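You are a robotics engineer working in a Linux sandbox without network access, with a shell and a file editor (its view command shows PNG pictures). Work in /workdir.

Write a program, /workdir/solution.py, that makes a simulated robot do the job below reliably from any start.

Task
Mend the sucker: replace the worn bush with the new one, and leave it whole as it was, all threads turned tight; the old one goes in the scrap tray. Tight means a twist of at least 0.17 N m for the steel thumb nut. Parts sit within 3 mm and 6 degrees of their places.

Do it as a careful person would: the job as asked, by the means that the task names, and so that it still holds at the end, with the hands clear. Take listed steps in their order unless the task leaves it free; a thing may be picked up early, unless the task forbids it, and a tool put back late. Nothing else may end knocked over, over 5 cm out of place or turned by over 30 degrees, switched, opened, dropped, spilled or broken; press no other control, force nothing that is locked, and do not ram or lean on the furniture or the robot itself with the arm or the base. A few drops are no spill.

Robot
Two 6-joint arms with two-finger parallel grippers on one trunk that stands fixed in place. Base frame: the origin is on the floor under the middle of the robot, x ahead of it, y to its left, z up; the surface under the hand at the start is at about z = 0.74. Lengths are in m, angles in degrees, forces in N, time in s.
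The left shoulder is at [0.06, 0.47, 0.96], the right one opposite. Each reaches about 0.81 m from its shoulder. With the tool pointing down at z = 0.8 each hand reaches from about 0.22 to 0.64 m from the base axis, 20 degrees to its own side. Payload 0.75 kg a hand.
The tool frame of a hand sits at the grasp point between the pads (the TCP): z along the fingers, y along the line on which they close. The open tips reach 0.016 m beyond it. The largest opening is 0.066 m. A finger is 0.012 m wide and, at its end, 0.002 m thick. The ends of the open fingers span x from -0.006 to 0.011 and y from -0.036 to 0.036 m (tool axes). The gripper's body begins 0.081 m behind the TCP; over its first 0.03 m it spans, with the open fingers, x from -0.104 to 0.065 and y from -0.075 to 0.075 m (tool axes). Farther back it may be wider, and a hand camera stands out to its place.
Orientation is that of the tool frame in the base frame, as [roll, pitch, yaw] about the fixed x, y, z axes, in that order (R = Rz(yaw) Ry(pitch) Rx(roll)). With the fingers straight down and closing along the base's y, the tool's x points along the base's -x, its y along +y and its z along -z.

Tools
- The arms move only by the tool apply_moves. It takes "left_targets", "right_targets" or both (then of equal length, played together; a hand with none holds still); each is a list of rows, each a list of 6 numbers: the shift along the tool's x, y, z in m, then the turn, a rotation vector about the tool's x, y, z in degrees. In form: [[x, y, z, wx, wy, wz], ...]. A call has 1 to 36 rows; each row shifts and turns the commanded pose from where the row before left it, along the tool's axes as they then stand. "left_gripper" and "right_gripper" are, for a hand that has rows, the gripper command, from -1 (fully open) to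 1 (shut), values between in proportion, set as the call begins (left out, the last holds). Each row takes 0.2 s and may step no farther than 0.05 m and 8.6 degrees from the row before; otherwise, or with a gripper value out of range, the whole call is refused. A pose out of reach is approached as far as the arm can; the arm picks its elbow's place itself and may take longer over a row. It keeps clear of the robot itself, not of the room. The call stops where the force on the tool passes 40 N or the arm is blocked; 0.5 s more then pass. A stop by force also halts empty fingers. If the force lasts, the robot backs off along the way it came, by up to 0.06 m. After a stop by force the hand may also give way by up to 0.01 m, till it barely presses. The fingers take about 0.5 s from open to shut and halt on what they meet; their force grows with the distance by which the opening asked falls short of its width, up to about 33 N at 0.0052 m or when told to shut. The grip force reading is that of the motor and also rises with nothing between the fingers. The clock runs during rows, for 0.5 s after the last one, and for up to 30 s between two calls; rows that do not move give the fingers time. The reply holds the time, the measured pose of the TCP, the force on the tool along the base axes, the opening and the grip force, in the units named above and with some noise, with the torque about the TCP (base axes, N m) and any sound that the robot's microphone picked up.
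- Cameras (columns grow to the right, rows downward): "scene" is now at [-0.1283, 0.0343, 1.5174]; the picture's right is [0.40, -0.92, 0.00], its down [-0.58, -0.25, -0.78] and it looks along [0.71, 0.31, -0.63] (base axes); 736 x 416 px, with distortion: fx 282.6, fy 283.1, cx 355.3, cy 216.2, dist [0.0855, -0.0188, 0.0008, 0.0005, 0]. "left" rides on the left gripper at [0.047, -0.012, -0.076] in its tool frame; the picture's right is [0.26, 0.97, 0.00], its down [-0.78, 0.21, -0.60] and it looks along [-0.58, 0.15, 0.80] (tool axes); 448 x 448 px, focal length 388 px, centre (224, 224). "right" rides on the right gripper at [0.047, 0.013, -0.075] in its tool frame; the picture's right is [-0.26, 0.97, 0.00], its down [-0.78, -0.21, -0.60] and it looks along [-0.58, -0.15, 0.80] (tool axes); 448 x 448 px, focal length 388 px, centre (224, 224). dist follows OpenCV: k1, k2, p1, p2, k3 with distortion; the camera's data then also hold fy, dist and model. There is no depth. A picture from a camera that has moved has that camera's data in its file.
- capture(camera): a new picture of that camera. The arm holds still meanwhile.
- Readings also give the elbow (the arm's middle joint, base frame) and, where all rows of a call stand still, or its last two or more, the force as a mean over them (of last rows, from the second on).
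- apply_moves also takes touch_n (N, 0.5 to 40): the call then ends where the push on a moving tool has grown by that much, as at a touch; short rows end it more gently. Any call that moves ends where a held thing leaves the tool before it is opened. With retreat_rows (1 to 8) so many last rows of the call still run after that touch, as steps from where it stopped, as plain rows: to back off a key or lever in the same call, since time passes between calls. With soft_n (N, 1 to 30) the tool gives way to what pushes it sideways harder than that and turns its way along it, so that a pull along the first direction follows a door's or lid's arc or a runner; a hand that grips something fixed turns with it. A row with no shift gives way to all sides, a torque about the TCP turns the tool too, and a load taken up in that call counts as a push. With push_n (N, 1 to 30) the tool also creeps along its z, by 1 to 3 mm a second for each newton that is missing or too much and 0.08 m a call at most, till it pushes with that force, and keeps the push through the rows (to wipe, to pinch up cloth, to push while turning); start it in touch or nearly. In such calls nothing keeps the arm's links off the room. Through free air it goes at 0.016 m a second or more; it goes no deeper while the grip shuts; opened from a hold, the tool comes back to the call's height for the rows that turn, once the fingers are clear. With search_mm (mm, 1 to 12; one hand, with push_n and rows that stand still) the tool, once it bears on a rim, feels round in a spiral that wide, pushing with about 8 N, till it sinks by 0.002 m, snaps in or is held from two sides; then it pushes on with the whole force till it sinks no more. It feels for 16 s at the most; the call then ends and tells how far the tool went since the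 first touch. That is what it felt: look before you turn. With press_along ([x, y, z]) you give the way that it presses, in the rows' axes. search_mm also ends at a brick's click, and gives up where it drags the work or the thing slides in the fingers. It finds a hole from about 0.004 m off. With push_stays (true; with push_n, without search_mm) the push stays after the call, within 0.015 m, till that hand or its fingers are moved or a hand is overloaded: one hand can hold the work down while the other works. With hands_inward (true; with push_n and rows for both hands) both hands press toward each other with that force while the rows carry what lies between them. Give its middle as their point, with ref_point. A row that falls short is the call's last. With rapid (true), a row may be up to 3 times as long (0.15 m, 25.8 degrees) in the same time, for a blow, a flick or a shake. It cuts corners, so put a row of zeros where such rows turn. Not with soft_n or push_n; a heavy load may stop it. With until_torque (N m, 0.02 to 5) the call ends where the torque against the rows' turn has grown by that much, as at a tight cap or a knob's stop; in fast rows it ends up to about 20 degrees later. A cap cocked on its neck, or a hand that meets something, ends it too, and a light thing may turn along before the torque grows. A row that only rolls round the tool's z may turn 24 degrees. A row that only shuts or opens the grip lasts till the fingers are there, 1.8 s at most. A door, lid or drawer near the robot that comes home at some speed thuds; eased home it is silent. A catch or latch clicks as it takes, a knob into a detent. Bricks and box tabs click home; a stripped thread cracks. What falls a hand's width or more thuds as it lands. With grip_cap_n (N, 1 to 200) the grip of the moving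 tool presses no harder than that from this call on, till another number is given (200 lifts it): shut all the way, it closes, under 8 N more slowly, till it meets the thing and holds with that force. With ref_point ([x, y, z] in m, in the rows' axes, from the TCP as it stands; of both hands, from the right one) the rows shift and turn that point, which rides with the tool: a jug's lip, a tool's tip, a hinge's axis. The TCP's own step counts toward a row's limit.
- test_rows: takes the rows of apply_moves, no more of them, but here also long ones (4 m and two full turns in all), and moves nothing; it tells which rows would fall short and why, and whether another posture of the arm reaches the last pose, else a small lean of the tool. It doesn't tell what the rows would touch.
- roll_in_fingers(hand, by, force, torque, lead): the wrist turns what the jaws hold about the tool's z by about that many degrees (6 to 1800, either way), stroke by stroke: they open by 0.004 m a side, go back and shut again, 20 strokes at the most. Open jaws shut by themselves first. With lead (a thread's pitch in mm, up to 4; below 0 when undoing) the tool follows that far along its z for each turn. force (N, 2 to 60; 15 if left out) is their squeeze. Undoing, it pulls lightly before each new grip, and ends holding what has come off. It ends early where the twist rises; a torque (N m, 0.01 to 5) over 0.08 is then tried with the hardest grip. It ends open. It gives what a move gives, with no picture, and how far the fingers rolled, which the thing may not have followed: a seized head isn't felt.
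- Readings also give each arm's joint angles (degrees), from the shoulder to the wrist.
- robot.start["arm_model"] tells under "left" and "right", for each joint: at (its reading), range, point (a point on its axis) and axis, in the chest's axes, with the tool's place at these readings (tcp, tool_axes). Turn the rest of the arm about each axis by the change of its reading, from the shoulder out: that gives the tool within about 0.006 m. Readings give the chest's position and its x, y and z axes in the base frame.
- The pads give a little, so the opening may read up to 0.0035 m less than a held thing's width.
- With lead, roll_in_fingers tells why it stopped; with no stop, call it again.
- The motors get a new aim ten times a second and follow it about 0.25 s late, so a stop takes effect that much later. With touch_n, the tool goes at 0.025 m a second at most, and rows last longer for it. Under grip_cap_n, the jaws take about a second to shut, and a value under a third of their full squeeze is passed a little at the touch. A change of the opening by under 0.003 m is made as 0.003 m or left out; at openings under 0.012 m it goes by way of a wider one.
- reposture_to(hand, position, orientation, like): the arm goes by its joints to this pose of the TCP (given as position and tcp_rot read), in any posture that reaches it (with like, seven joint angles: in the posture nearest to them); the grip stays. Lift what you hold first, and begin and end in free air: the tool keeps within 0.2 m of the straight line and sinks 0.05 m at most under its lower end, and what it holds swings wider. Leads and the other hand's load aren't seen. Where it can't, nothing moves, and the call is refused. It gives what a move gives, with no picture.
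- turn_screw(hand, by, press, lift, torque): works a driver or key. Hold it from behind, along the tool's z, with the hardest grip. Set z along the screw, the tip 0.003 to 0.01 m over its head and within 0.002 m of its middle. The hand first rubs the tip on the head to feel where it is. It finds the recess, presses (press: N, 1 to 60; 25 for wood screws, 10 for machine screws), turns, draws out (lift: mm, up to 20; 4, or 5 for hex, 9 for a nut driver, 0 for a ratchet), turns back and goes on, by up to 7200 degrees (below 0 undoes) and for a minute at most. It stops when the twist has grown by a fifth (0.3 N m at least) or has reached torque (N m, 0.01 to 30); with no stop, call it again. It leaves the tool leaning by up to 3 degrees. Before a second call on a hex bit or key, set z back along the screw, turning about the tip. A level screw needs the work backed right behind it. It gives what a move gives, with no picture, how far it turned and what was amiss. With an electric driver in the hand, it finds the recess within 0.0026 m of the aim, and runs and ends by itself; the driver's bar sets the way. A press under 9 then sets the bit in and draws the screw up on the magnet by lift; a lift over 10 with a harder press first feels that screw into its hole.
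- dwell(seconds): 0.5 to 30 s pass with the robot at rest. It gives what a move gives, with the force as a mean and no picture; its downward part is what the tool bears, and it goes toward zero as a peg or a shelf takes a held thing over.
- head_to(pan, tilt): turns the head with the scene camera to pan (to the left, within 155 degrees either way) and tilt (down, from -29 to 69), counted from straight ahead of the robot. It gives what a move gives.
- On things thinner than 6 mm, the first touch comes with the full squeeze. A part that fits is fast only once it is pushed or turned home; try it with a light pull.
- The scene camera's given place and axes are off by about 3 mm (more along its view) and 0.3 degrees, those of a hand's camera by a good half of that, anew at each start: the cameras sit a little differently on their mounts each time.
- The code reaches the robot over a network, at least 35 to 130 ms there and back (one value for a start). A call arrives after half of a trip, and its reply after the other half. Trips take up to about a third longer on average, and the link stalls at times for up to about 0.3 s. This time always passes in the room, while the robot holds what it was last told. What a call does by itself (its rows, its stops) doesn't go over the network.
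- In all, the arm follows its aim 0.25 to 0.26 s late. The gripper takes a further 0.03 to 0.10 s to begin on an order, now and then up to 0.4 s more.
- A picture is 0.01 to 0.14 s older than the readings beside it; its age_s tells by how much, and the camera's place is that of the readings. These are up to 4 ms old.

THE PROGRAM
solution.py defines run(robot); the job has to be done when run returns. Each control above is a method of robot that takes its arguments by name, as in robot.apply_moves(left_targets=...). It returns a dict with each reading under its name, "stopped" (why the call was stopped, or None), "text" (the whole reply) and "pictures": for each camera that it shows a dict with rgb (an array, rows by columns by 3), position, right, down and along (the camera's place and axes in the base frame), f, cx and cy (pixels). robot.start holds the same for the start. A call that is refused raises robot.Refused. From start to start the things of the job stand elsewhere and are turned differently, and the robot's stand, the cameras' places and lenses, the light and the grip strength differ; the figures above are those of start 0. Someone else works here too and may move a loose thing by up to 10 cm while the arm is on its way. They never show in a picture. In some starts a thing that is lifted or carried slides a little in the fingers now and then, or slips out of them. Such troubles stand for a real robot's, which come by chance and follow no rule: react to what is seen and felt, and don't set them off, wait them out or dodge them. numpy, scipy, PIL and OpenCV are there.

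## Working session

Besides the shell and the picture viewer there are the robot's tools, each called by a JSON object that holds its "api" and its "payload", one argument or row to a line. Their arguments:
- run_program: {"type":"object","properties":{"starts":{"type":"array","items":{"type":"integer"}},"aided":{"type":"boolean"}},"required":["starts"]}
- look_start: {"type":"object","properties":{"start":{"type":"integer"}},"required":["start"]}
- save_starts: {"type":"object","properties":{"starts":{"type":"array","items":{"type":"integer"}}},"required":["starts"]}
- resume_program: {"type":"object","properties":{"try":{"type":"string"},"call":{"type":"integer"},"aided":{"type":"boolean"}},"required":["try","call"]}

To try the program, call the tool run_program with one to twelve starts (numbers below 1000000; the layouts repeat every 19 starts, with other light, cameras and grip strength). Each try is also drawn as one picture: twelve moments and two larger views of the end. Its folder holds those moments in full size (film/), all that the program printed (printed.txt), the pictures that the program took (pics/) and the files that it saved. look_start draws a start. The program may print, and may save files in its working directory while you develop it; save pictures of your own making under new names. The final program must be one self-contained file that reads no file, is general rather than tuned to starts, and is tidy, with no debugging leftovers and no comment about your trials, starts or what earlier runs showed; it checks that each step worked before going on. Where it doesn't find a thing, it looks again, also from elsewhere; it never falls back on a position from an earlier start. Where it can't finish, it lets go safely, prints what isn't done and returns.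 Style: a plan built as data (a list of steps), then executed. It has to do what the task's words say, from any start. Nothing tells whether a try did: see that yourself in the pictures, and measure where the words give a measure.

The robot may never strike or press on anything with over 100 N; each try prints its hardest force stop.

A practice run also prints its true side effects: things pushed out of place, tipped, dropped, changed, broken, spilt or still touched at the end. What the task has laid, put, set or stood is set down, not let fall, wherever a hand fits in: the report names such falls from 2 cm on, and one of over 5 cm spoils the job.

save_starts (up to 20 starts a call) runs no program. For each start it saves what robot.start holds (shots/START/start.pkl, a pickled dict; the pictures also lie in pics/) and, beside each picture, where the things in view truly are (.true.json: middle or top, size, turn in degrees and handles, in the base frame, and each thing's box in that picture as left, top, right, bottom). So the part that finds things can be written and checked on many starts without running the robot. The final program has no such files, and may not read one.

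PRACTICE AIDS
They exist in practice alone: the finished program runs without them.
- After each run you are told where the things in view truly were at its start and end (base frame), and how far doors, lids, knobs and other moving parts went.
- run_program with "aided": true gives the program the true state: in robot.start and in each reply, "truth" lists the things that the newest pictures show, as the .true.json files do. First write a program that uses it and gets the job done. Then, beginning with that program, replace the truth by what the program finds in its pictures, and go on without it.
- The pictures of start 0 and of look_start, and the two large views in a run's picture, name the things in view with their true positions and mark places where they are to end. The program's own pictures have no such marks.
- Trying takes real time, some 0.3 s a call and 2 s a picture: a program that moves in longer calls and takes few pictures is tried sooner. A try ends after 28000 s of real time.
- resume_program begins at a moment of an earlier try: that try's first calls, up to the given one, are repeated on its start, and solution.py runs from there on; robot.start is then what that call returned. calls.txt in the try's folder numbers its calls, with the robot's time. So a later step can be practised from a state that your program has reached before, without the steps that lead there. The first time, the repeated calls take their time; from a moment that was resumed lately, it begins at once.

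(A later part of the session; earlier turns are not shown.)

```bash
cd /workdir && cat src/p6_job.py
```

```text
# ---------------------------------------------------------------- the steps of the job
# Each step goes on from whatever state it finds, so that it can be tried again.

class Job(Hands):

    def stow(self, arm):
        """Draw an arm back before its own shoulder."""
        tool = pose(leaning(0), [330, arm.chain.shoulder[1] * 0.77, TABLE + 260])
        arm.travel(tool)

    def scenes(self):
        """Pictures of the head's camera: as it is, with the arms drawn back, and turned to either side."""
        yield self.scene()
        for arm in self.arms.values():
            self.stow(arm)
        yield self.scene()
        pan, tilt = self.robot.start["head pan, tilt"]
        for turn in (30, -30, 0):
            self.robot.head_to(pan=pan + turn, tilt=tilt)
            yield self.scene()

    def spot(self, finder, name):
        """The place of a large thing, from the first picture of the head's camera that shows it."""
        for scene in self.scenes():
            places = finder(scene)
            if places:
                return places[0]
        raise Trouble(f"the {name} is nowhere to be seen")

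    def survey(self):
        """Find the sucker, the tray, the new bush and the bare parts of the bench."""
        for arm in self.arms.values():
            arm.relax()
        scenes = [Scene(self.robot.start["pictures"]["scene"])]
        self.sucker = self.spot(Scene.suckers, "sucker")
        self.arm, self.helper = sorted(self.arms.values(),
                                       key=lambda arm: level_distance(arm.chain.shoulder, self.sucker[:3, 3]))
        self.fitter = self.arm
        self.stow(self.helper)
        scenes.append(self.scene())
        self.mount_all()
        if not self.calibrate():
            raise Trouble("the hand's camera does not show the sucker")
        self.sucker = self.arm.shed_world_error() @ self.sucker
        self.mount_all()
        self.room = np.max([scene.room() for scene in scenes + [self.scene()]], axis=0)
        spare = self.parts["new bush"]
        for scene in scenes:
            self.tray = next(iter(scene.trays()), self.tray)
            bushes = [place for place in scene.places(brass, 250, 2200)
                      if 40 < level_distance(place[:3, 3], self.sucker[:3, 3]) < 330]
            spare.place = next(iter(bushes), spare.place)
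        if spare.place is None:
            spare.place = self.sucker
            self.search(spare)

    def mount_all(self):
        for part in self.parts.values():
            if part.name != "new bush":
                part.place, part.mounted, part.firm = self.seat_of(part), True, True

    def take_off(self, name):
        part = self.parts[name]
        if name == "cup":
            self.piston.firm = self.parts["ring"].firm = False
        self.lay_aside(part)

    def lay_aside(self, part):
        """Have a part on the bare bench, wherever it is or has fallen."""
        astray = part.place[2, 3] > TABLE + 10 or self.tray is not None and self.in_tray(part)
        if self.held is not part and (part.mounted or astray):
            self.pick_up(part)
        if self.held:
            self.park()

    def piston_home(self, view):
        """Whether a picture shows the piston down and upright."""
        piston = self.piston
        if not self.locate(piston, view):
            return False
        tip = apply(inv(self.sucker) @ piston.place, UP * piston.height)
        return tip[2] < PISTON_TOP + 2 and np.hypot(*tip[:2]) < 4

    def press_piston(self):
        """Push the piston down into the body and set it upright."""
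        arm, piston = self.arm, self.piston
        for _ in range(3):
            if self.piston_home(self.look_at(self.sucker[:3, 3] + UP * 80, 150)):
                return
            self.reach_for(piston)
            self.shut_on(piston)
            arm.creep(self.tool_for(self.seat_of(piston, -1), self.heading), force=piston.force, wiggle=piston.wiggle)
            self.let_go()
            piston.place = self.seat_of(piston)
            if self.piston_home(self.sight()):
                return
        raise Trouble("the piston does not go down")

    def loosen(self, name):
        """Break a nut loose and turn it clear of the plate."""
        nut = self.parts[name]
        self.reach_nut(nut)
        for number in range(10):
            twist = self.wrench(nut, -1)
            if twist < LOOSE:
                for _ in range(4):
                    self.stroke(nut, self.sweep(nut), -self.sweep(nut), 0)
                return
            if number >= 2 or twist >= TIGHT:
                for _ in range(min(number, 3)):
                    self.ease(nut)
        raise Trouble(f"the {name} does not come loose")

    def unscrew(self, name):
        """Run a nut up its thread, lift it off and stand it on the bench."""
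        nut = self.parts[name]
        if nut.mounted:
            self.reach_nut(nut)
            nut.firm, sweep = False, self.sweep(nut)
            for number in range(self.strokes_for(nut, THREAD_LENGTH + 3 - self.rise_of(nut))):
                near_top = self.rise_of(nut) > THREAD_LENGTH - 0.8
                self.stroke(nut, sweep, 0 if near_top and number % 3 == 0 else -sweep, 0)
                if near_top:
                    self.shut_on(nut)
                    if self.draw_off(nut, 1):
                        break
                    self.release()
                    nut.place = self.seat_of(nut, THREAD_LENGTH)
            else:
                raise Trouble(f"the {name} does not come off its thread")
        self.lay_aside(nut)

    def find_tray(self):
        """Look where the tray is now; gives how far it has moved."""
        last, self.tray = self.tray, self.spot(Scene.trays, "scrap tray")
        return np.inf if last is None else np.linalg.norm(gap(self.tray, last)[:2])

    def change_hands(self):
        self.stow(self.arm)
        self.arm, self.helper = self.helper, self.arm

    def in_tray(self, part):
        return self.held is not part and level_distance(part.place[:3, 3], self.tray[:3, 3]) < 45

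    def scrap(self, name):
        """Take a part off and stand it in the scrap tray, with the other hand if that lies too far.

        A part that has fallen into the tray is taken up once more and set down properly.
        """
        part = self.parts[name]
        if self.tray is None:
            self.find_tray()
        if not self.in_tray(part) or part.doubtful and not self.retaken:
            self.retaken = self.in_tray(part)
            if self.stance(part.standing(), self.tray)[1] > 15 and self.arm is self.fitter:
                self.hand_over(part)
            self.fetch(part, self.stance(part.standing(), self.tray)[1])
            for _ in range(3):
                heading, _ = self.stance(part, self.tray, [self.lean])
                self.arm.travel(self.tool_for(shift(z=140) @ self.tray, heading))
                if self.find_tray() < 15:
                    break
            self.set_down(shift(z=TRAY_FLOOR - TABLE) @ self.tray, 10, red)
            if not self.locate(part, self.sight()):
                part.lost = True
                raise Trouble(f"the {name} is not to be seen in the tray")
        if self.arm is not self.fitter:
            self.change_hands()

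    def hand_over(self, part):
        """Leave a part where the other hand reaches it, and go on with that hand."""
        if not self.in_tray(part):
            self.fetch(part, 0)
            between = (self.sucker[:3, 3] + self.tray[:3, 3]) / 2
            self.set_down(self.free_spot(part, between, self.arms.values()))
        self.change_hands()
        self.calibrate()

    def put_on(self, name):
        """Slide a part down its pin into its seat."""
        part = self.parts[name]
        self.start_on_pin(part, 6)
        self.push_home(part)
        self.let_go(PISTON_TOP + 10 - part.seat[2, 3])
        self.check_seat(part)

    def start_on_pin(self, part, depth):
        """Have a part in the fingers, and so far down its pin at least."""
        if part.mounted and self.held is not part:
            self.reach_for(part)
            self.shut_on(part)
            if part.mounted and self.askew(part):
                self.draw_off(part)
        if not part.mounted:
            self.carry_to_pin(part)
            self.thread_on(part, depth)

    def screw_on(self, name):
        """Start a nut on its stud, run it down and turn it tight."""
        nut, fresh = self.parts[name], not self.parts[name].mounted
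        self.start_on_pin(nut, 4.6)
        self.release()
        nut.place = self.seat_of(nut, THREAD_LENGTH if fresh else np.clip(self.rise_of(nut), 0, THREAD_LENGTH))
        self.run_down(nut, self.strokes_for(nut, self.rise_of(nut) + 0.2))

    def tighten(self, name):
        """Take up a nut's slack, now that both bear on the plate, and prove that it is tight."""
        nut = self.parts[name]
        self.reach_nut(nut)
        self.wrench(nut, 1)
        self.run_down(nut, 0)

    def snap_on(self, name):
        """Set a part on the piston's stem, and press it down with the fingertips till it snaps."""
        arm, part = self.arm, self.parts[name]
        if not part.mounted:
            arm.sounds = ""
            self.start_on_pin(part, 4.6)
            self.let_go()
        for force in (18, 24, 30):
            if "snap" not in arm.sounds:
                self.press_on(part, force)
        if "snap" not in arm.sounds:
            raise Trouble(f"the {name} does not snap on")
        self.check_seat(part)

    def stand_clear(self):
        """Look the sucker over from above, and draw the hand back."""
        view = self.look_at(self.sucker[:3, 3] + UP * 80, 170)
        for name in ("first nut", "second nut", "cup"):
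            part = self.parts[name]
            if not self.locate(part, view) or abs(self.rise_of(part)) > 3:
                raise Trouble(f"the {name} is not in its seat")
        self.stow(self.arm)

    def raise_hand(self):
        """Get the hand up into free air, leaving on its pin what is on it."""
        arm, part = self.arm, self.held
        arm.relax()
        if part and not arm.holding:
            part.place, part.lost, self.held = arm.tool @ self.hold, True, None
        elif part and part.mounted:
            self.let_go(0)
        if not self.held and arm.opening < arm.width + 3:
            arm.grip(arm.width + GAPE)
        arm.move_by(z=max(0, TRAVEL_HEIGHT - arm.tool[2, 3]), stride=6)

    def recover(self):
        """After a trouble, raise the hand and find again what was lost."""
        self.raise_hand()
        for part in self.parts.values():
            if part.lost:
                self.retrieve(part)

    def retrieve(self, part):
        """Find a part that was dropped, on its pin or elsewhere."""
        below, seat = shift(*part.place[:2, 3], TABLE) @ yawed(yaw_of(part.place)), self.seat_of(part)
        part.lay(0)
        part.mounted = np.hypot(*gap(below, seat)[:2]) < 60
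        part.place = self.seat_of(part, np.clip(self.rise_of(part), 0, part.pin - part.seat[2, 3] - 3))
        views = (self.look_at(seat[:3, 3], 150, turn) for turn in (0, 40, -40))
        if not (part.mounted and any(convincing(self.locate(part, view)) for view in views)):
            part.place, part.mounted = below, False
            if part.hidden_from is self.fitter:
                self.bring_back(part)
            else:
                self.search(part)
        part.lost = False

    def bring_back(self, part):
        """Let the other hand search its side of the bench, and set the part where both hands reach it."""
        self.change_hands()
        try:
            self.calibrate()
            self.search(part)
            self.fetch(part, 0)
            self.set_down(self.free_spot(part, self.sucker[:3, 3], self.arms.values()))
        finally:
            self.empty_hand()
            self.change_hands()

    def empty_hand(self):
        self.raise_hand()
        if self.held:
            self.park()

    def give_up(self):
        """Set down what is held and draw the hand back, as far as that can be done safely."""
        try:
            self.empty_hand()
            self.stow(self.arm)
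        except (Trouble, self.robot.Refused) as trouble:
            print(f"the hand is not clear: {trouble}")


TRIES = 5
PLAN = [
    (Job.survey,),
    (Job.take_off, "cup"),
    (Job.take_off, "ring"),
    (Job.press_piston,),
    (Job.loosen, "second nut"),
    (Job.loosen, "first nut"),
    (Job.unscrew, "first nut"),
    (Job.unscrew, "second nut"),
    (Job.take_off, "plate"),
    (Job.scrap, "worn bush"),
    (Job.press_piston,),
    (Job.put_on, "new bush"),
    (Job.put_on, "plate"),
    (Job.screw_on, "second nut"),
    (Job.screw_on, "first nut"),
    (Job.tighten, "second nut"),
    (Job.tighten, "first nut"),
    (Job.put_on, "ring"),
    (Job.snap_on, "cup"),
    (Job.stand_clear,),
]
```

```bash
cd /workdir && cat src/p5_hands.py
```

```text
# ---------------------------------------------------------------- handling the parts

NUT_OPENING, LIGHT_GRIP = 33.0, 21.2
HARDEST, TIGHT, TIGHT_ENOUGH, LOOSE = 0.32, 0.25, 0.2, 0.11
LEAN_BACK, LEAN_AHEAD = -35, 40
HOVER, DRAG_LENGTH = 18.0, 35.0
SLIGHT_CANT = np.radians(6)


def leans_from(least):
    return np.arange(least, LEAN_AHEAD, 3)


class Hands(Bench):
    """Taking, carrying, fitting and turning parts."""

    def tool_for(self, place, heading, hold=None):
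        """The tool's pose with the held part level at a place."""
        return yawed(heading, place[:3, 3]) @ inv(self.hold if hold is None else hold)

    def clearance(self, part, tools):
        """How near the hand comes to anything but a part, in each of the poses."""
        points = hand_points(part.opening * (part.crowded != DRAGGED), self.arm.mount[:3, 3])
        pads = apply(tools[0], PADS[None])
        near = [thing for thing in self.obstacles(part) if 0 < distance_to(pads, [thing])[0] < 150]
        return distance_to(np.vstack([apply(tool, points) for tool in tools]), near).reshape(len(tools), -1).min(1)

    def stance(self, part, place, leans=leans_from(0), at_seat=False):
        return self.best_stance(part, place, leans, at_seat)[1:]

    def best_stance(self, part, place, leans, at_seat, tried=()):
        """The cost, heading and lean of the best way to have a part at a place; earlier leans are preferred.

        A well bent arm is the steadier, so the hand leans out to spare the arm some of its reach.
        Headings that have been tried in vain are shunned. A fallen part is laid down
        askew to the arm, where the wrist can lean both ways to turn it up.
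        """
        arm = self.arm
        radial = bearing_of(place[:3, 3], arm.chain.shoulder)
        easiest, headings = radial, radial + np.arange(-150, 151, 7.5)
        if not part.round and not (self.held and not at_seat):
            headings = radial + wrap(yaw_of(place) + np.array([0] if part.tilt else [0, 180]) - radial)
        elif at_seat and part.swing < 90:
            middle = self.middle_heading(place)
            headings = middle + np.arange(-part.swing, part.swing + 1, 5)
            easiest = middle if part.form is NUT else radial
        rise, ease = (max(0, part.pin + 10 - part.seat[2, 3]), 35) if at_seat else (15, 20)
        sample = self.tool_for(place, radial, part.hold(0))
        error = arm.reading_for(sample) @ inv(sample)
        options = []
        for lean in leans:
            tools = [self.tool_for(place, heading, part.hold(lean)) for heading in headings]
            clears = np.full(len(tools), np.inf) if at_seat else self.clearance(part, tools)
            for heading, tool, clear in zip(headings, tools, clears):
                spare = min(arm.chain.spare(error @ shift(z=up) @ tool) for up in (0, rise))
                cost = abs(lean - leans[0]) + 0.05 * abs(heading - easiest)
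                cost += 0.2 * max(0, abs(heading - radial) - 90) + 10 * max(0, abs(heading - radial) - 150)
                cost += 4 * max(0, 12 - clear) + 6 * max(0, 4 - clear)
                cost += 0.6 * max(0, ease - spare) + 3 * max(0, 12 - spare)
                cost += 5 * max(0, 15 - arm.chain.wrist_bend(error @ tool))
                cost += 0.3 * max(0, 55 - abs(heading - radial)) * bool(self.held and part.tilt)
                cost += 25 * sum(abs(heading - other) < 6 for other in tried)
                options.append((cost + 1.2 * max(0, lean - 12) * (at_seat and part.form is NUT), heading, lean))
        return min(options)

    def middle_heading(self, place):
        """The way along the sucker's x axis that is nearer to the arm's own bearing."""
        radial = bearing_of(place[:3, 3], self.arm.chain.shoulder)
        return radial + wrap(yaw_of(self.sucker) - radial, 180)

    def way_to_take(self, part, least_lean, tried):
        """The stance for taking a part: a fallen one so that it can be turned up, a crowded one as there is room."""
        leans = np.arange(LEAN_BACK, LEAN_AHEAD + 1, 5)[::np.sign(part.tilt)] if part.tilt else leans_from(least_lean)
        ways = {PLATE: range(-2, 3), BUSH: (0, 1)}.get(part.form, (0, 1, DRAGGED) if part.tilt % 180 else (0, DRAGGED))
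        options = []
        for crowded in (0,) if part.mounted else ways:
            part.lay(part.tilt, crowded)
            shunned = [heading for way, heading in tried if way == crowded]
            cost, heading, lean = self.best_stance(part, part.place, leans_from(0) if crowded else leans,
                                                   part.mounted, shunned)
            cost += abs(crowded) * (15 + 20 * bool(part.tilt) + 100 * part.parked)
            options.append((cost, crowded, heading, lean))
        _, crowded, heading, lean = min(options)
        part.lay(part.tilt, crowded)
        return heading, lean

    def reach_for(self, part, least_lean=0):
        """Put the open fingers round a part."""
        arm, tried = self.arm, []
        for _ in range(8):
            heading, lean = self.way_to_take(part, least_lean, tried)
            hold, planned, way = part.hold(lean), part.place, (part.tilt, part.crowded)
            cant = self.cant_for(part, heading, hold)
            above = max(part.hover, part.pin - part.seat[2, 3] if part.mounted else 0)
            back = apply(yawed(heading), np.array([0 if part.mounted else -0.7 * max(0, lean - 15), 0, above]))
            arm.travel(shift(*back) @ self.grasp(part, heading, hold, cant), opening=part.opening)
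            view = self.sight()
            if not self.verify(part, view):
                self.search(part, *[] if part.mounted else [view])
                continue
            step = gap(part.place, planned)
            if (part.tilt, part.crowded) != way or np.hypot(*step[:2]) > 12 or part.tilt % 180 and abs(step[5]) > 0.5:
                continue
            if np.linalg.norm(self.cant_for(part, heading, hold) - cant) > 1.5 * SLIGHT_CANT:
                continue
            tried.append((part.crowded, heading))
            if part.crowded == DRAGGED:
                self.drag_clear(part, self.grasp(part, heading, hold, cant))
                continue
            part.doubtful = False
            miss = arm.miss(shift(z=7) @ self.grasp(part, heading, hold, cant), PADS)
            aside = shift(*miss[:2], -4) @ arm.command
            arm.send(arm.straight(arm.command, aside, 15) + arm.straight(aside, shift(*miss) @ arm.command, 8))
            if self.locate(part, self.sight()):
                tool = self.grasp(part, heading, hold, cant)
                if arm.creep(tool, force=3, near=1) < 2.5:
                    arm.settle(tool)
                    self.hold, self.heading, self.lean = hold, heading, lean
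                    return
            arm.relax()
            arm.move_by(z=25, stride=4)
        raise Trouble(f"the fingers could not be put round the {part.name}")

    def drag_clear(self, part, tool):
        """Set the shut fingertips on a part, and drag it the way that has the most room for it and the hand."""
        arm = self.arm

        def room_along(way):
            path = np.outer([0.25, 0.5, 0.75, 1], way)
            tools = [shift(*step) @ tool for step in path]
            return np.min([self.clearance(part, tools), [arm.chain.spare(arm.reading_for(each)) for each in tools],
                           distance_to(part.place[:3, 3] + path, self.obstacles(part)) - part.radius], axis=0).sum()

        way = max((DRAG_LENGTH * yawed(turn)[:3, 0] for turn in range(0, 360, 10)), key=room_along)
        arm.touch(tool)
        arm.press(3, 14, way)
        arm.move_by(z=30, stride=5)
        part.place, part.doubtful = shift(*way) @ part.place, True

    def grasp(self, part, heading, hold, cant):
        """The tool's pose for taking a part where it is now."""
        if not part.round:
            heading += wrap(yaw_of(part.place) - heading, 180)
        level = UP * part.grip[2]
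        point = apply(part.place, level)
        return twist(np.r_[0, 0, 0, cant], point) @ self.tool_for(shift(*point - level), heading, hold)

    def cant_for(self, part, heading, hold):
        """The turn by which the hand cants along with a fallen plate, if the arm reaches so far."""
        angle = np.arcsin(part.place[2, 1]) * (part.form is PLATE)
        cant = upright(part.place)[:3, 0] * (angle - np.clip(angle, -SLIGHT_CANT, SLIGHT_CANT))
        return cant * (self.arm.chain.spare(self.arm.reading_for(self.grasp(part, heading, hold, cant))) > 10)

    def shut_on(self, part):
        """Take hold of a part. It counts as lost once the fingers shut on nothing, or on the piston."""
        arm = self.arm
        arm.grip(0)
        if not part.waist - 4.5 < arm.width < part.width + (4 if part.crowded else 1.5):
            arm.grip(part.opening)
            part.doubtful = not part.mounted
            raise Trouble(f"the fingers missed the {part.name}")
        arm.relax()
        x, _, z = (inv(arm.tool) @ part.place)[:3, 3]
        self.hold = pose(self.hold[:3, :3], (x, self.hold[1, 3], z))
        self.held, part.firm = part, False
        arm.holding, arm.least_width = True, min(part.waist - 4.5, 2 * PISTON.r.max() + 1)

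    def release(self):
        """Count the held part as standing by itself from now on."""
        self.arm.relax()
        self.held.place, self.held, self.arm.holding = self.arm.tool @ self.hold, None, False

    def let_go(self, above=30):
        """Open the fingers and draw them up."""
        opening = self.held.opening
        self.release()
        self.arm.grip(opening)
        self.arm.move_by(z=above, stride=8)

    def pick_up(self, part, least_lean=0):
        """Take a part off its pin or off the bench."""
        arm = self.arm
        self.reach_for(part, least_lean)
        self.shut_on(part)
        if part.mounted:
            if not self.draw_off(part):
                raise Trouble(f"the {part.name} does not come off")
        elif arm.creep(shift(z=20) @ arm.tool, force=8, stride=8, near=6) > 10:
            self.let_go()
            part.lost = part.glimpsed = True
            raise Trouble(f"the {part.name} does not lift")
        else:
            self.sight()

    def draw_off(self, part, pulls=5):
        """Lift the held part off its pin; if it does not come, leave it as it was."""
        arm, start, foot = self.arm, self.arm.tool, part.place[2, 3]
        top = TABLE + STUD_TOP
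        if part.form is not NUT:
            top = max(TABLE + PISTON_TOP + 9, apply(self.piston.place, UP * self.piston.height)[2])
        for _ in range(pulls):
            end = shift(z=top + 4 - (start @ self.hold)[2, 3]) @ start
            if arm.creep(end, force=part.force, stride=4, wiggle=part.wiggle, near=2) < 4:
                self.sight()
                if part.place[2, 3] > top - 1.5:
                    part.mounted = False
                    return True
        arm.creep(shift(z=foot - (start @ self.hold)[2, 3]) @ start, force=1, near=1.5)
        return False

    def fetch(self, part, least_lean, most_lean=LEAN_AHEAD):
        """Have a part upright in the fingers, with their lean within bounds."""
        for slack in range(8):
            if self.held is not part:
                self.pick_up(part, least_lean)
            else:
                self.sight()
            if not part.tilt and not part.crowded and least_lean - 5 - slack < self.lean <= most_lean + slack:
                return
            self.park()
        raise Trouble(f"the {part.name} cannot be taken the right way")

    def free_spot(self, part, near, arms):
        """The bare place nearest to a point where the arms can easily set down or take a part."""
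        cells, room = Scene.GRID[::3, ::3].reshape(-1, 2), self.room[::3, ::3].ravel()
        points = np.c_[cells, np.full(len(cells), TABLE)]
        clear = np.minimum(room, distance_to(points, self.obstacles(part)))
        cost = np.linalg.norm(cells - near[:2], axis=1) + 20 * np.maximum(0, part.radius + 42 - clear)
        cost += 20 * np.maximum(0, 125 - np.linalg.norm(cells - self.sucker[:2, 3], axis=1))
        for arm in arms:
            cost += 5 * np.maximum(0, np.abs(np.linalg.norm(cells - arm.chain.shoulder[:2], axis=1) - 440) - 120)
        return shift(*points[cost.argmin()])

    def set_down(self, place, play=4, ground=plain):
        """Stand the held part at a place, by feel. One that has swung far in the fingers is set down tipped."""
        arm, part = self.arm, self.held
        excess = max(0, self.lean - LEAN_AHEAD - 5)
        heading, _ = self.stance(part, place, [self.lean - excess])
        hold = nudged(self.hold, np.radians([0, 0, 0, 0, -excess, 0]))
        arm.travel(shift(z=6 + play + excess / 3) @ self.tool_for(place, heading, hold))
        view = self.sight()
        if view.lacks(apply(inv(view.camera) @ place, circle(0, 0, part.radius + 8)[:, :3]), ground, self.solids(view)):
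            raise Trouble(f"the place for the {part.name} is not as it was")
        depth = min(part.place[2, 3], apply(arm.tool, TIPS)[2]) - place[2, 3] + play
        if arm.creep(shift(z=-depth) @ arm.tool, self.hold[:3, 3], force=3, stride=4) > 2 * play + 4:
            if not self.see_held(self.sight()):
                self.let_go()
                part.lost = True
            raise Trouble(f"something is in the way of the {part.name}")
        self.let_go()
        part.place = shift(z=place[2, 3] - part.place[2, 3]) @ upright(part.place)

    def turn_over(self, part):
        """Take the fallen part in the fingers as turned toward upright, by as much as the hand can lean."""
        turn = np.clip(part.tilt, LEAN_BACK - self.lean, LEAN_AHEAD - self.lean)
        if abs(turn) > 50 and not part.crowded:
            lying = self.hold @ part.rest
            part.lay(part.tilt - turn)
            self.hold, self.lean = lying @ inv(part.rest), self.lean + turn

    def park(self):
        """Put the held part on the bench, between the sucker and the robot."""
        part, fallen = self.held, bool(self.held.tilt)
        self.turn_over(part)
        toward = yawed(bearing_of(self.arm.chain.shoulder, self.sucker[:3, 3]), self.sucker[:3, 3])
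        self.set_down(self.free_spot(part, apply(toward, np.array([215 if fallen else 125, 0, 0])), [self.arm]))
        part.lay(min(part.tilts, key=lambda tilt: abs(tilt - part.tilt)))
        part.parked, view = True, self.sight()
        if not (self.scan(part, view, 35) if fallen else self.locate(part, view)):
            self.search(part, view)

    def pin_of(self, part, view):
        """The top of the pin that a part goes over, as a place."""
        if part.pin == PISTON_TOP:
            self.locate(self.piston, view)
            return self.piston.place @ shift(z=self.piston.height)
        return self.seat_of(part, part.pin - part.seat[2, 3])

    def depth_of(self, part, pin):
        """How far a part is down its pin at least."""
        return min(pin[2, 3], TABLE + part.pin + 1) - part.place[2, 3]

    def thread_on(self, part, depth):
        """Bring the held part down over its pin; where it bears on the pin's top, feel for the hole."""
        arm = self.arm
        for k in range(5):
            pin = self.pin_of(part, self.sight())
            if part.place[2, 3] > pin[2, 3] + 7:
                arm.creep(self.tool_for(shift(z=4) @ pin, self.heading), self.hold[:3, 3], force=2, near=1.5)
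                pin = self.pin_of(part, self.sight())
            if self.depth_of(part, pin) < -1:
                arm.settle(self.tool_for(pin, self.heading), self.hold[:3, 3], level=1.2)
            down = shift(*pin[:2, 3], part.place[2, 3] + self.depth_of(part, pin) - depth - 2)
            arm.creep(self.tool_for(down, self.heading), self.hold[:3, 3], force=1.5, stride=2)
            pin = self.pin_of(part, self.sight())
            if k and self.depth_of(part, pin) < depth - 2 and np.hypot(*gap(part.place, pin)[:2]) < 4.5:
                arm.press(6, search_mm=5)
                pin = self.pin_of(part, self.sight())
            if self.depth_of(part, pin) > depth - 2 and np.hypot(*gap(part.place, pin)[:2]) < 6:
                part.mounted = part.form is not NUT or self.takes_thread(part)
                if part.mounted:
                    return
            arm.relax()
            arm.move_by(z=25 + pin[2, 3] - part.place[2, 3], stride=6)
            self.sight()
            if self.lean < self.stance(part, self.seat_of(part), at_seat=True)[1] - 6:
                break
            arm.travel(self.tool_for(shift(*pin[:2, 3], TABLE + part.pin + HOVER), self.heading))
        raise Trouble(f"the {part.name} does not go onto its pin")

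    def takes_thread(self, nut):
        """Give the held nut a first turn, and try with a light pull whether it is fast."""
        self.arm.roll(self.sweep(nut))
        self.arm.creep(shift(z=7) @ self.arm.tool, force=2.5, stride=2.5, near=1.5)
        self.sight()
        return self.rise_of(nut) < THREAD_LENGTH + 4

    def push_home(self, part):
        """Work the held part down its pin into its seat."""
        arm = self.arm
        for k in range(9):
            aside = yawed(137 * k) @ shift(0.7 * np.sqrt(k))
            seat = shift(*aside[:3, 3]) @ self.seat_of(part, -2)
            force, before = part.force * min(1, (k + 1) / 4), arm.tool[2, 3]
            arm.creep(self.tool_for(seat, self.heading), self.hold[:3, 3], force=force, wiggle=part.wiggle)
            self.sight()
            stuck = k > 2 and arm.tool[2, 3] > before - 1
            if self.rise_of(part) < (5 if stuck else 1.2):
                return
            arm.relax()
        raise Trouble(f"the {part.name} does not go home")

    def press_on(self, part, force):
        """Press on the middle of a part on its pin with the shut fingertips."""
        arm = self.arm
        heading, lean = self.stance(part, part.place, at_seat=True)
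        hold = inv(pose(leaning(lean), UP * part.form.mouth - leaning(lean) @ TIPS))
        arm.travel(shift(z=30) @ self.tool_for(part.place, heading, hold), opening=part.opening)
        if not self.locate(part, self.sight()):
            part.lost = True
            raise Trouble(f"the {part.name} is not on its pin")
        arm.touch(self.tool_for(shift(*apply(part.place, UP * part.form.mouth) - UP * part.form.mouth), heading, hold))
        arm.press(force, 15)
        arm.move_by(z=35, stride=8)
        arm.grip(part.opening)

    def carry_to_pin(self, part):
        """Fetch a part and hold it over its pin."""
        seat = self.seat_of(part)
        lean = self.stance(part.standing(), seat, at_seat=True)[1]
        self.fetch(part, lean, lean + 10)
        self.heading = self.stance(part, seat, [self.lean], at_seat=True)[0]
        top = STUD_TOP if part.form is NUT else PISTON_TOP + self.rise_of(self.piston)
        self.arm.travel(self.tool_for(self.seat_of(part, top + HOVER - part.seat[2, 3]), self.heading))

    def sweep(self, nut):
        """How far the hand may roll either way at a nut without meeting the piston."""
        return min(45, 65 - abs(self.heading - self.middle_heading(nut.place)))

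    def steady(self, nut, roll):
        """Have the open hand round a nut, rolled by so much and without strain."""
        arm = self.arm
        tool = self.tool_for(self.seat_of(nut, self.rise_of(nut)), self.heading, nut.hold(self.lean)) @ yawed(roll)
        arm.roll_to(tool, NUT_OPENING)
        for _ in range(3):
            miss = arm.miss(tool, PADS)
            level = -3 < miss[2] < 2 + min(2.5, self.rise_of(nut))
            if level and np.hypot(*miss[:2]) < 3:
                return
            if not level:
                arm.creep(tool, force=2, stride=2, near=2)
            arm.settle(tool, tries=4)
            arm.relax()

    def stroke(self, nut, start, end, opening):
        """Turn a nut by one roll of the wrist."""
        self.steady(nut, start)
        rise = self.rise_of(nut) - THREAD_PITCH * (end - start) / 360
        self.arm.roll(end - start, wait=2, opening=opening)
        if self.arm.width < nut.width - 4.5 or np.hypot(*(apply(self.arm.tool, PADS) - nut.place[:3, 3])[:2]) > 9:
            raise Trouble(f"the fingers have come off the {nut.name}")
        nut.place = self.seat_of(nut, np.clip(rise, 0, THREAD_LENGTH))

    def strokes_for(self, nut, length):
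        return int(np.ceil(max(0, length) / THREAD_PITCH * 180 / self.sweep(nut)))

    def wrench(self, nut, way):
        """Turn a nut on (1) or off (-1) in small steps with the hardest grip; gives the highest twist that it took.

        A leaning hand strains against the stud more with each step, and that share is not counted.
        """
        arm = self.arm
        self.steady(nut, -25 * way)
        arm.roll(8 * way)
        free, highest = arm.twisting(), 0.0
        arm.grip(0)
        for k in range(9):
            arm.roll(3.5 * way)
            twist = way * (arm.twisting() - free)
            highest = max(highest, twist - 0.018 * k)
            if twist >= HARDEST:
                break
        arm.grip(NUT_OPENING)
        return highest

    def ease(self, nut):
        """Turn a stuck nut off with the fingertips pressing the plate down."""
        arm = self.arm
        self.steady(nut, 20)
        arm.creep(shift(z=-10) @ arm.tool, force=8)
        arm.grip(0)
        arm.send([arm.command @ yawed(-3 * k) for k in range(1, 11)])
        arm.relax()
        arm.grip(NUT_OPENING)

    def reach_nut(self, nut):
        """Put the open fingers round a nut on its stud."""
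        known = self.rise_of(nut)
        self.reach_for(nut)
        if not nut.mounted:
            raise Trouble(f"the {nut.name} is not on its stud")
        nut.place = self.seat_of(nut, np.clip(known if nut.firm else self.rise_of(nut), 0, THREAD_LENGTH))

    def run_down(self, nut, strokes):
        """Turn a nut on by so many strokes with a light grip, and then on till it is tight."""
        sweep, twists = self.sweep(nut), []
        for _ in range(8):
            for _ in range(strokes):
                self.stroke(nut, -sweep, sweep, LIGHT_GRIP)
            twists.append(self.wrench(nut, 1))
            if twists[-1] >= TIGHT or sum(twist >= TIGHT_ENOUGH for twist in twists) >= 2:
                self.arm.move_by(z=30, stride=8)
                return self.check_seat(nut)
            strokes = 3 * (twists[-1] < LOOSE)
        raise Trouble(f"the {nut.name} does not get tight")

    def seated(self, part, view):
        play = 2 if part.form in (BUSH, PLATE) else 3
        return self.locate(part, view) and self.rise_of(part) < play and not self.askew(part)

    def check_seat(self, part):
        """Look whether a part is home, from where the hand is or else from the front."""
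        if not (self.seated(part, self.sight()) or self.seated(part, self.look_at(part.place[:3, 3], 150))):
            raise Trouble(f"the {part.name} is not in its seat")
        part.place, part.firm = self.seat_of(part), part.form in (BUSH, PLATE, NUT)
```

```bash
cd /workdir && cat src/p1b_parts.py
```

```text
# ---------------------------------------------------------------- the sucker and its parts
# The sucker's frame: on the bench under the piston, x along the cover plate, the label facing -y.
# A part's frame: at the middle of its foot.

STUD_X, STUD_TOP, PISTON_TOP, THREAD_LENGTH, THREAD_PITCH = 45.0, 78.6, 109.0, 6.0, 1.0
BODY = [Block(59.8, 24, 16.7, 50, [(0, 12.5)]), Block(64.2, 27.2, 0, 16.7), Block(86.5, 11.5, 0, 6.2),
        loop([(-35, -24.1, 23), (35, -24.1, 23), (35, -24.1, 43), (-35, -24.1, 43)])]
BODY += [Round([(6.9, 50), (6.9, 60.4), (2.8, 60.5), (2.8, STUD_TOP - 0.9), (1.9, STUD_TOP)], x=x)
         for x in (-STUD_X, STUD_X)]
PISTON = Round([(6, 14), (6, 68.6), (5, 69.6), (4, 69.7), (4, 92), (3, 93)])
CUP = Round([(9.3, 0), (9.3, 10), (16, 15), (16, 16.6)], 4.0, mouth=12.2)
RING = Round([(9.05, 0), (9.05, 13.2)], 4.3)
NUT = Round([(9.7, 0), (11.8, 1), (11.8, 12.1)], 3.1)
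PLATE = Block(58, 19, 0, 7.6, [(0, 10.5), (-STUD_X, 3.5), (STUD_X, 3.5)])
BUSH = Round([(12, 0), (12, 12), (17, 12.1), (17, 22.1), (9.9, 22.2), (9.9, 30)], 6.5)

# The tilts of its axis at which a shape can lie on the bench.
TILTS = {CUP: (66, -66, -180), RING: (-90,), NUT: (90, -90, -180), BUSH: (67, -67, 90, -90, 132, -132, -180)}

# What the hand has to keep clear of: (x, y, half length, half width, rounding, top).
BODY_BULK = [(0, 0, 64, 27, 0, 17), (0, 0, 87, 12, 0, 11), (0, 0, 60, 24, 0, 50), (0, 0, 2, 36, 4, 42)]
BODY_BULK += [(x, 0, 0, 0, radius, top) for x in (-STUD_X, STUD_X) for radius, top in ((7, 61), (3, 79))]
BULKS = {PISTON: [(0, 0, 0, 0, 6, 70), (0, 0, 0, 0, 4, 93)], PLATE: [(0, 0, 58, 19, 0, 8)]}
TRAY_BULK = [(0, 0, 0, 0, 75, 26)]
TRUNK_BULK = [(0, 0, 160, 600, 0, 885)]
TRAY_FLOOR = TABLE + 4

# The fingers open so much wider than a part. A crowded bush is taken by its neck, a crowded plate
# near an end or by the web between its middle hole and a side.
GAPE, NECK_LEVEL, NECK_OPENING, PLATE_END, PLATE_WEB = 15.0, 27.0, 31.0, 42.0, 10.4
SQUASHED_CUP = 12.0
DRAGGED = 3


class Part:
    """A part and how it is handled.

    level is the height at which the pads take it, seat its place on the sucker and pin the height
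    of what it slides over there. swing is how far the hand may be turned from the sucker's x axis.
    A firm part is known to sit still on the sucker, and serves as a landmark. A parked one has been
    put on a free spot, and a lost one dropped. A glimpsed one has been seen from afar only, and of
    a doubtful one it has yet to be made sure which way up it is.
    """

    def __init__(self, name, form, colour, width, level, seat, pin, swing, force, wiggle):
        self.name, self.form, self.colour, self.width, self.level = name, form, colour, width, level
        self.seat, self.pin, self.swing, self.force, self.wiggle = seat, pin, swing, force, wiggle
        self.tilts = (0, *TILTS.get(form, ()))
        self.place, self.last_known, self.hidden_from, self.decoys = None, None, None, []
        self.mounted = self.firm = self.parked = self.lost = self.glimpsed = self.doubtful = False
        self.lay(0)

    def lay(self, tilt, crowded=0):
        """Take the part as lying with its axis tilted so far toward +x; its frame stays level.

        A crowded part is gripped in any way that will get it out: the plate at an end (1, -1) or a web (2, -2).
        Where there is no room for a grip, it is DRAGGED out under the shut fingertips.
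        """
        form = self.form
        outline = np.vstack(form.edges(np.array([50.0, 0, 1000])))[:, :3]
        self.tilt, self.rest, self.crowded = tilt, np.eye(4), crowded
        self.grip, self.opening, self.waist = UP * self.level, self.width + GAPE, self.width
        if tilt:
            turn = pose(expm([0, np.radians(tilt), 0])) @ shift(z=-self.level)
            self.rest = shift(z=-apply(turn, outline)[:, 2].min()) @ turn
            self.grip = UP * max(8, self.level if tilt == -180 else apply(self.rest, self.grip)[2])
        elif crowded and form is BUSH:
            self.grip, self.opening = UP * NECK_LEVEL, NECK_OPENING
        if abs(crowded) == 2:
            self.grip[1] = np.sign(crowded) * (self.width - PLATE_WEB) / 2
            self.opening, self.waist = PLATE_WEB + GAPE, PLATE_WEB
        elif form is PLATE:
            self.grip[0] = PLATE_END * crowded
        elif form is CUP:
            self.waist = SQUASHED_CUP
        elif crowded:
            self.waist = min(2 * form.r.min(), form.z[-1])
        outline = apply(self.rest, outline)
        self.shapes = [Laid(form, self.rest)]
        self.round = form is not PLATE and (tilt % 180 == 0 or bool(crowded))
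        self.height, self.radius = outline[:, 2].max(), np.hypot(*outline[:, :2].T).max()
        self.middle, self.hover = UP * self.height / 2, max(30, self.height - self.grip[2] + 18)
        if crowded == DRAGGED:
            self.grip, self.hover = UP * self.height, 45
        self.bulk = BULKS.get(form, [(0, 0, 0, 0, self.radius, self.height)])

    def mistakes_at(self, place):
        """How often something at a place has been mistaken for the part."""
        return sum(np.hypot(*gap(decoy, place)[:2]) < 10 for decoy in self.decoys)

    def standing(self):
        """A copy of the part as it is when upright."""
        other = copy.copy(self)
        other.lay(0)
        return other

    def hold(self, lean):
        """The part's pose in the tool frame when it is taken with the fingers leaning so."""
        rot = leaning(lean)
        return inv(pose(rot, self.grip - rot @ (TIPS if self.crowded == DRAGGED else PADS)))

    def face(self):
        """Points just under the part's upper side."""
        form = self.form
        if form is PLATE:
            return np.array([(x, y, self.height) for x in range(-50, 51, 10) for y in (-14, 14)], float)
        rings = [circle(0, z, (np.interp(z, form.z, form.r) + form.bore) / 2)[:, :3]
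                 for z in np.linspace(form.z[0] + 2, form.z[-1] - 2, 3)]
        points = apply(self.rest, np.vstack(rings))
        return points[points[:, 2] >= np.percentile(points[:, 2], 75)]


def make_parts():
    parts = [Part("piston", PISTON, plain, 8, 88, shift(z=16), 50, 90, 12, 8),
             Part("cup", CUP, red, 32, 12, shift(z=99), PISTON_TOP, 90, 32, 0),
             Part("ring", RING, plain, 18, 8, shift(z=85.6), PISTON_TOP, 90, 10, 8),
             Part("first nut", NUT, plain, 23.6, 7.5, shift(-STUD_X, 0, 68.1), STUD_TOP, 35, 2.5, 0),
             Part("second nut", NUT, plain, 23.6, 7.5, shift(STUD_X, 0, 68.1), STUD_TOP, 35, 2.5, 0),
             Part("plate", PLATE, blue, 38, 5.5, shift(z=60.5), STUD_TOP, 0, 12, 1.5),
             Part("worn bush", BUSH, brown, 34, 19.5, shift(z=38), PISTON_TOP, 50, 30, 8),
             Part("new bush", BUSH, brass, 34, 19.5, shift(z=38), PISTON_TOP, 50, 26, 8)]
    return {part.name: part for part in parts}


def hand_points(opening, camera):
    """Points on the fingers and on the underside of the gripper and its camera, in the tool frame."""
    corners = [finger_corners(opening, side, -48.0) for side in (-1, 1)]
    ends = np.vstack([np.stack([c[:4], c[4:]], 1) for c in corners])
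    ends = np.vstack([ends, (ends[[0, 1, 4, 5]] + ends[[2, 3, 6, 7]]) / 2])
    limit = np.array([25, opening / 2 + 22, 50])
    points = [np.clip(np.linspace(tip, root, 15), -limit, limit) for tip, root in ends]
    for x, y, half_x, half_y, z in ((0, 0, 18, 75, -72), (*1.08 * camera[:2], 12, 12, -72), (-61, 0, 42, 21, -90)):
        points.append([(x + dx, y + dy, z)
                       for dx in range(-half_x, half_x + 1, 6) for dy in range(-half_y, half_y + 1, 6)])
    return np.vstack(points)


def distance_to(points, obstacles):
    """How far each point is outside the nearest of the obstacles, given as (bulk, place)."""
    out = np.full(len(points), np.inf)
    for bulk, place in obstacles:
        local = apply(inv(place), points)
        for x, y, half_x, half_y, rounding, top in bulk:
            beyond = np.abs(local[:, :2] - [x, y]) - [half_x, half_y]
            aside = np.hypot(*np.maximum(beyond, 0).T) + np.minimum(beyond.max(1), 0) - rounding
            beyond = np.c_[aside, local[:, 2] - top]
            out = np.minimum(out, np.hypot(*np.maximum(beyond, 0).T) + np.minimum(beyond.max(1), 0))
    return out
056 (unaided dev build, 138,200-210): 12/12; 202 needed 27 wrench tries to loosen
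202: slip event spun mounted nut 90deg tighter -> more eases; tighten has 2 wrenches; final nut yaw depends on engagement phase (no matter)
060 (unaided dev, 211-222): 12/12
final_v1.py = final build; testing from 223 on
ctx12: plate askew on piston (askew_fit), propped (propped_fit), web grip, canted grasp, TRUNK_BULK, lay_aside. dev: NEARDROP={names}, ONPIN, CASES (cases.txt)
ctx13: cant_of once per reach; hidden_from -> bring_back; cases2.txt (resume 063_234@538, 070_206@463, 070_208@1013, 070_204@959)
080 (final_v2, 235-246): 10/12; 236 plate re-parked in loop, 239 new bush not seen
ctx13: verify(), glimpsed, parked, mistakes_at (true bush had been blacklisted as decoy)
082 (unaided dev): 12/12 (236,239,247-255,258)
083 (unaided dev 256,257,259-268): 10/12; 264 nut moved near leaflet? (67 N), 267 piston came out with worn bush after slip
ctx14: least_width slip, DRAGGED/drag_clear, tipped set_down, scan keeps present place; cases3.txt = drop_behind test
```

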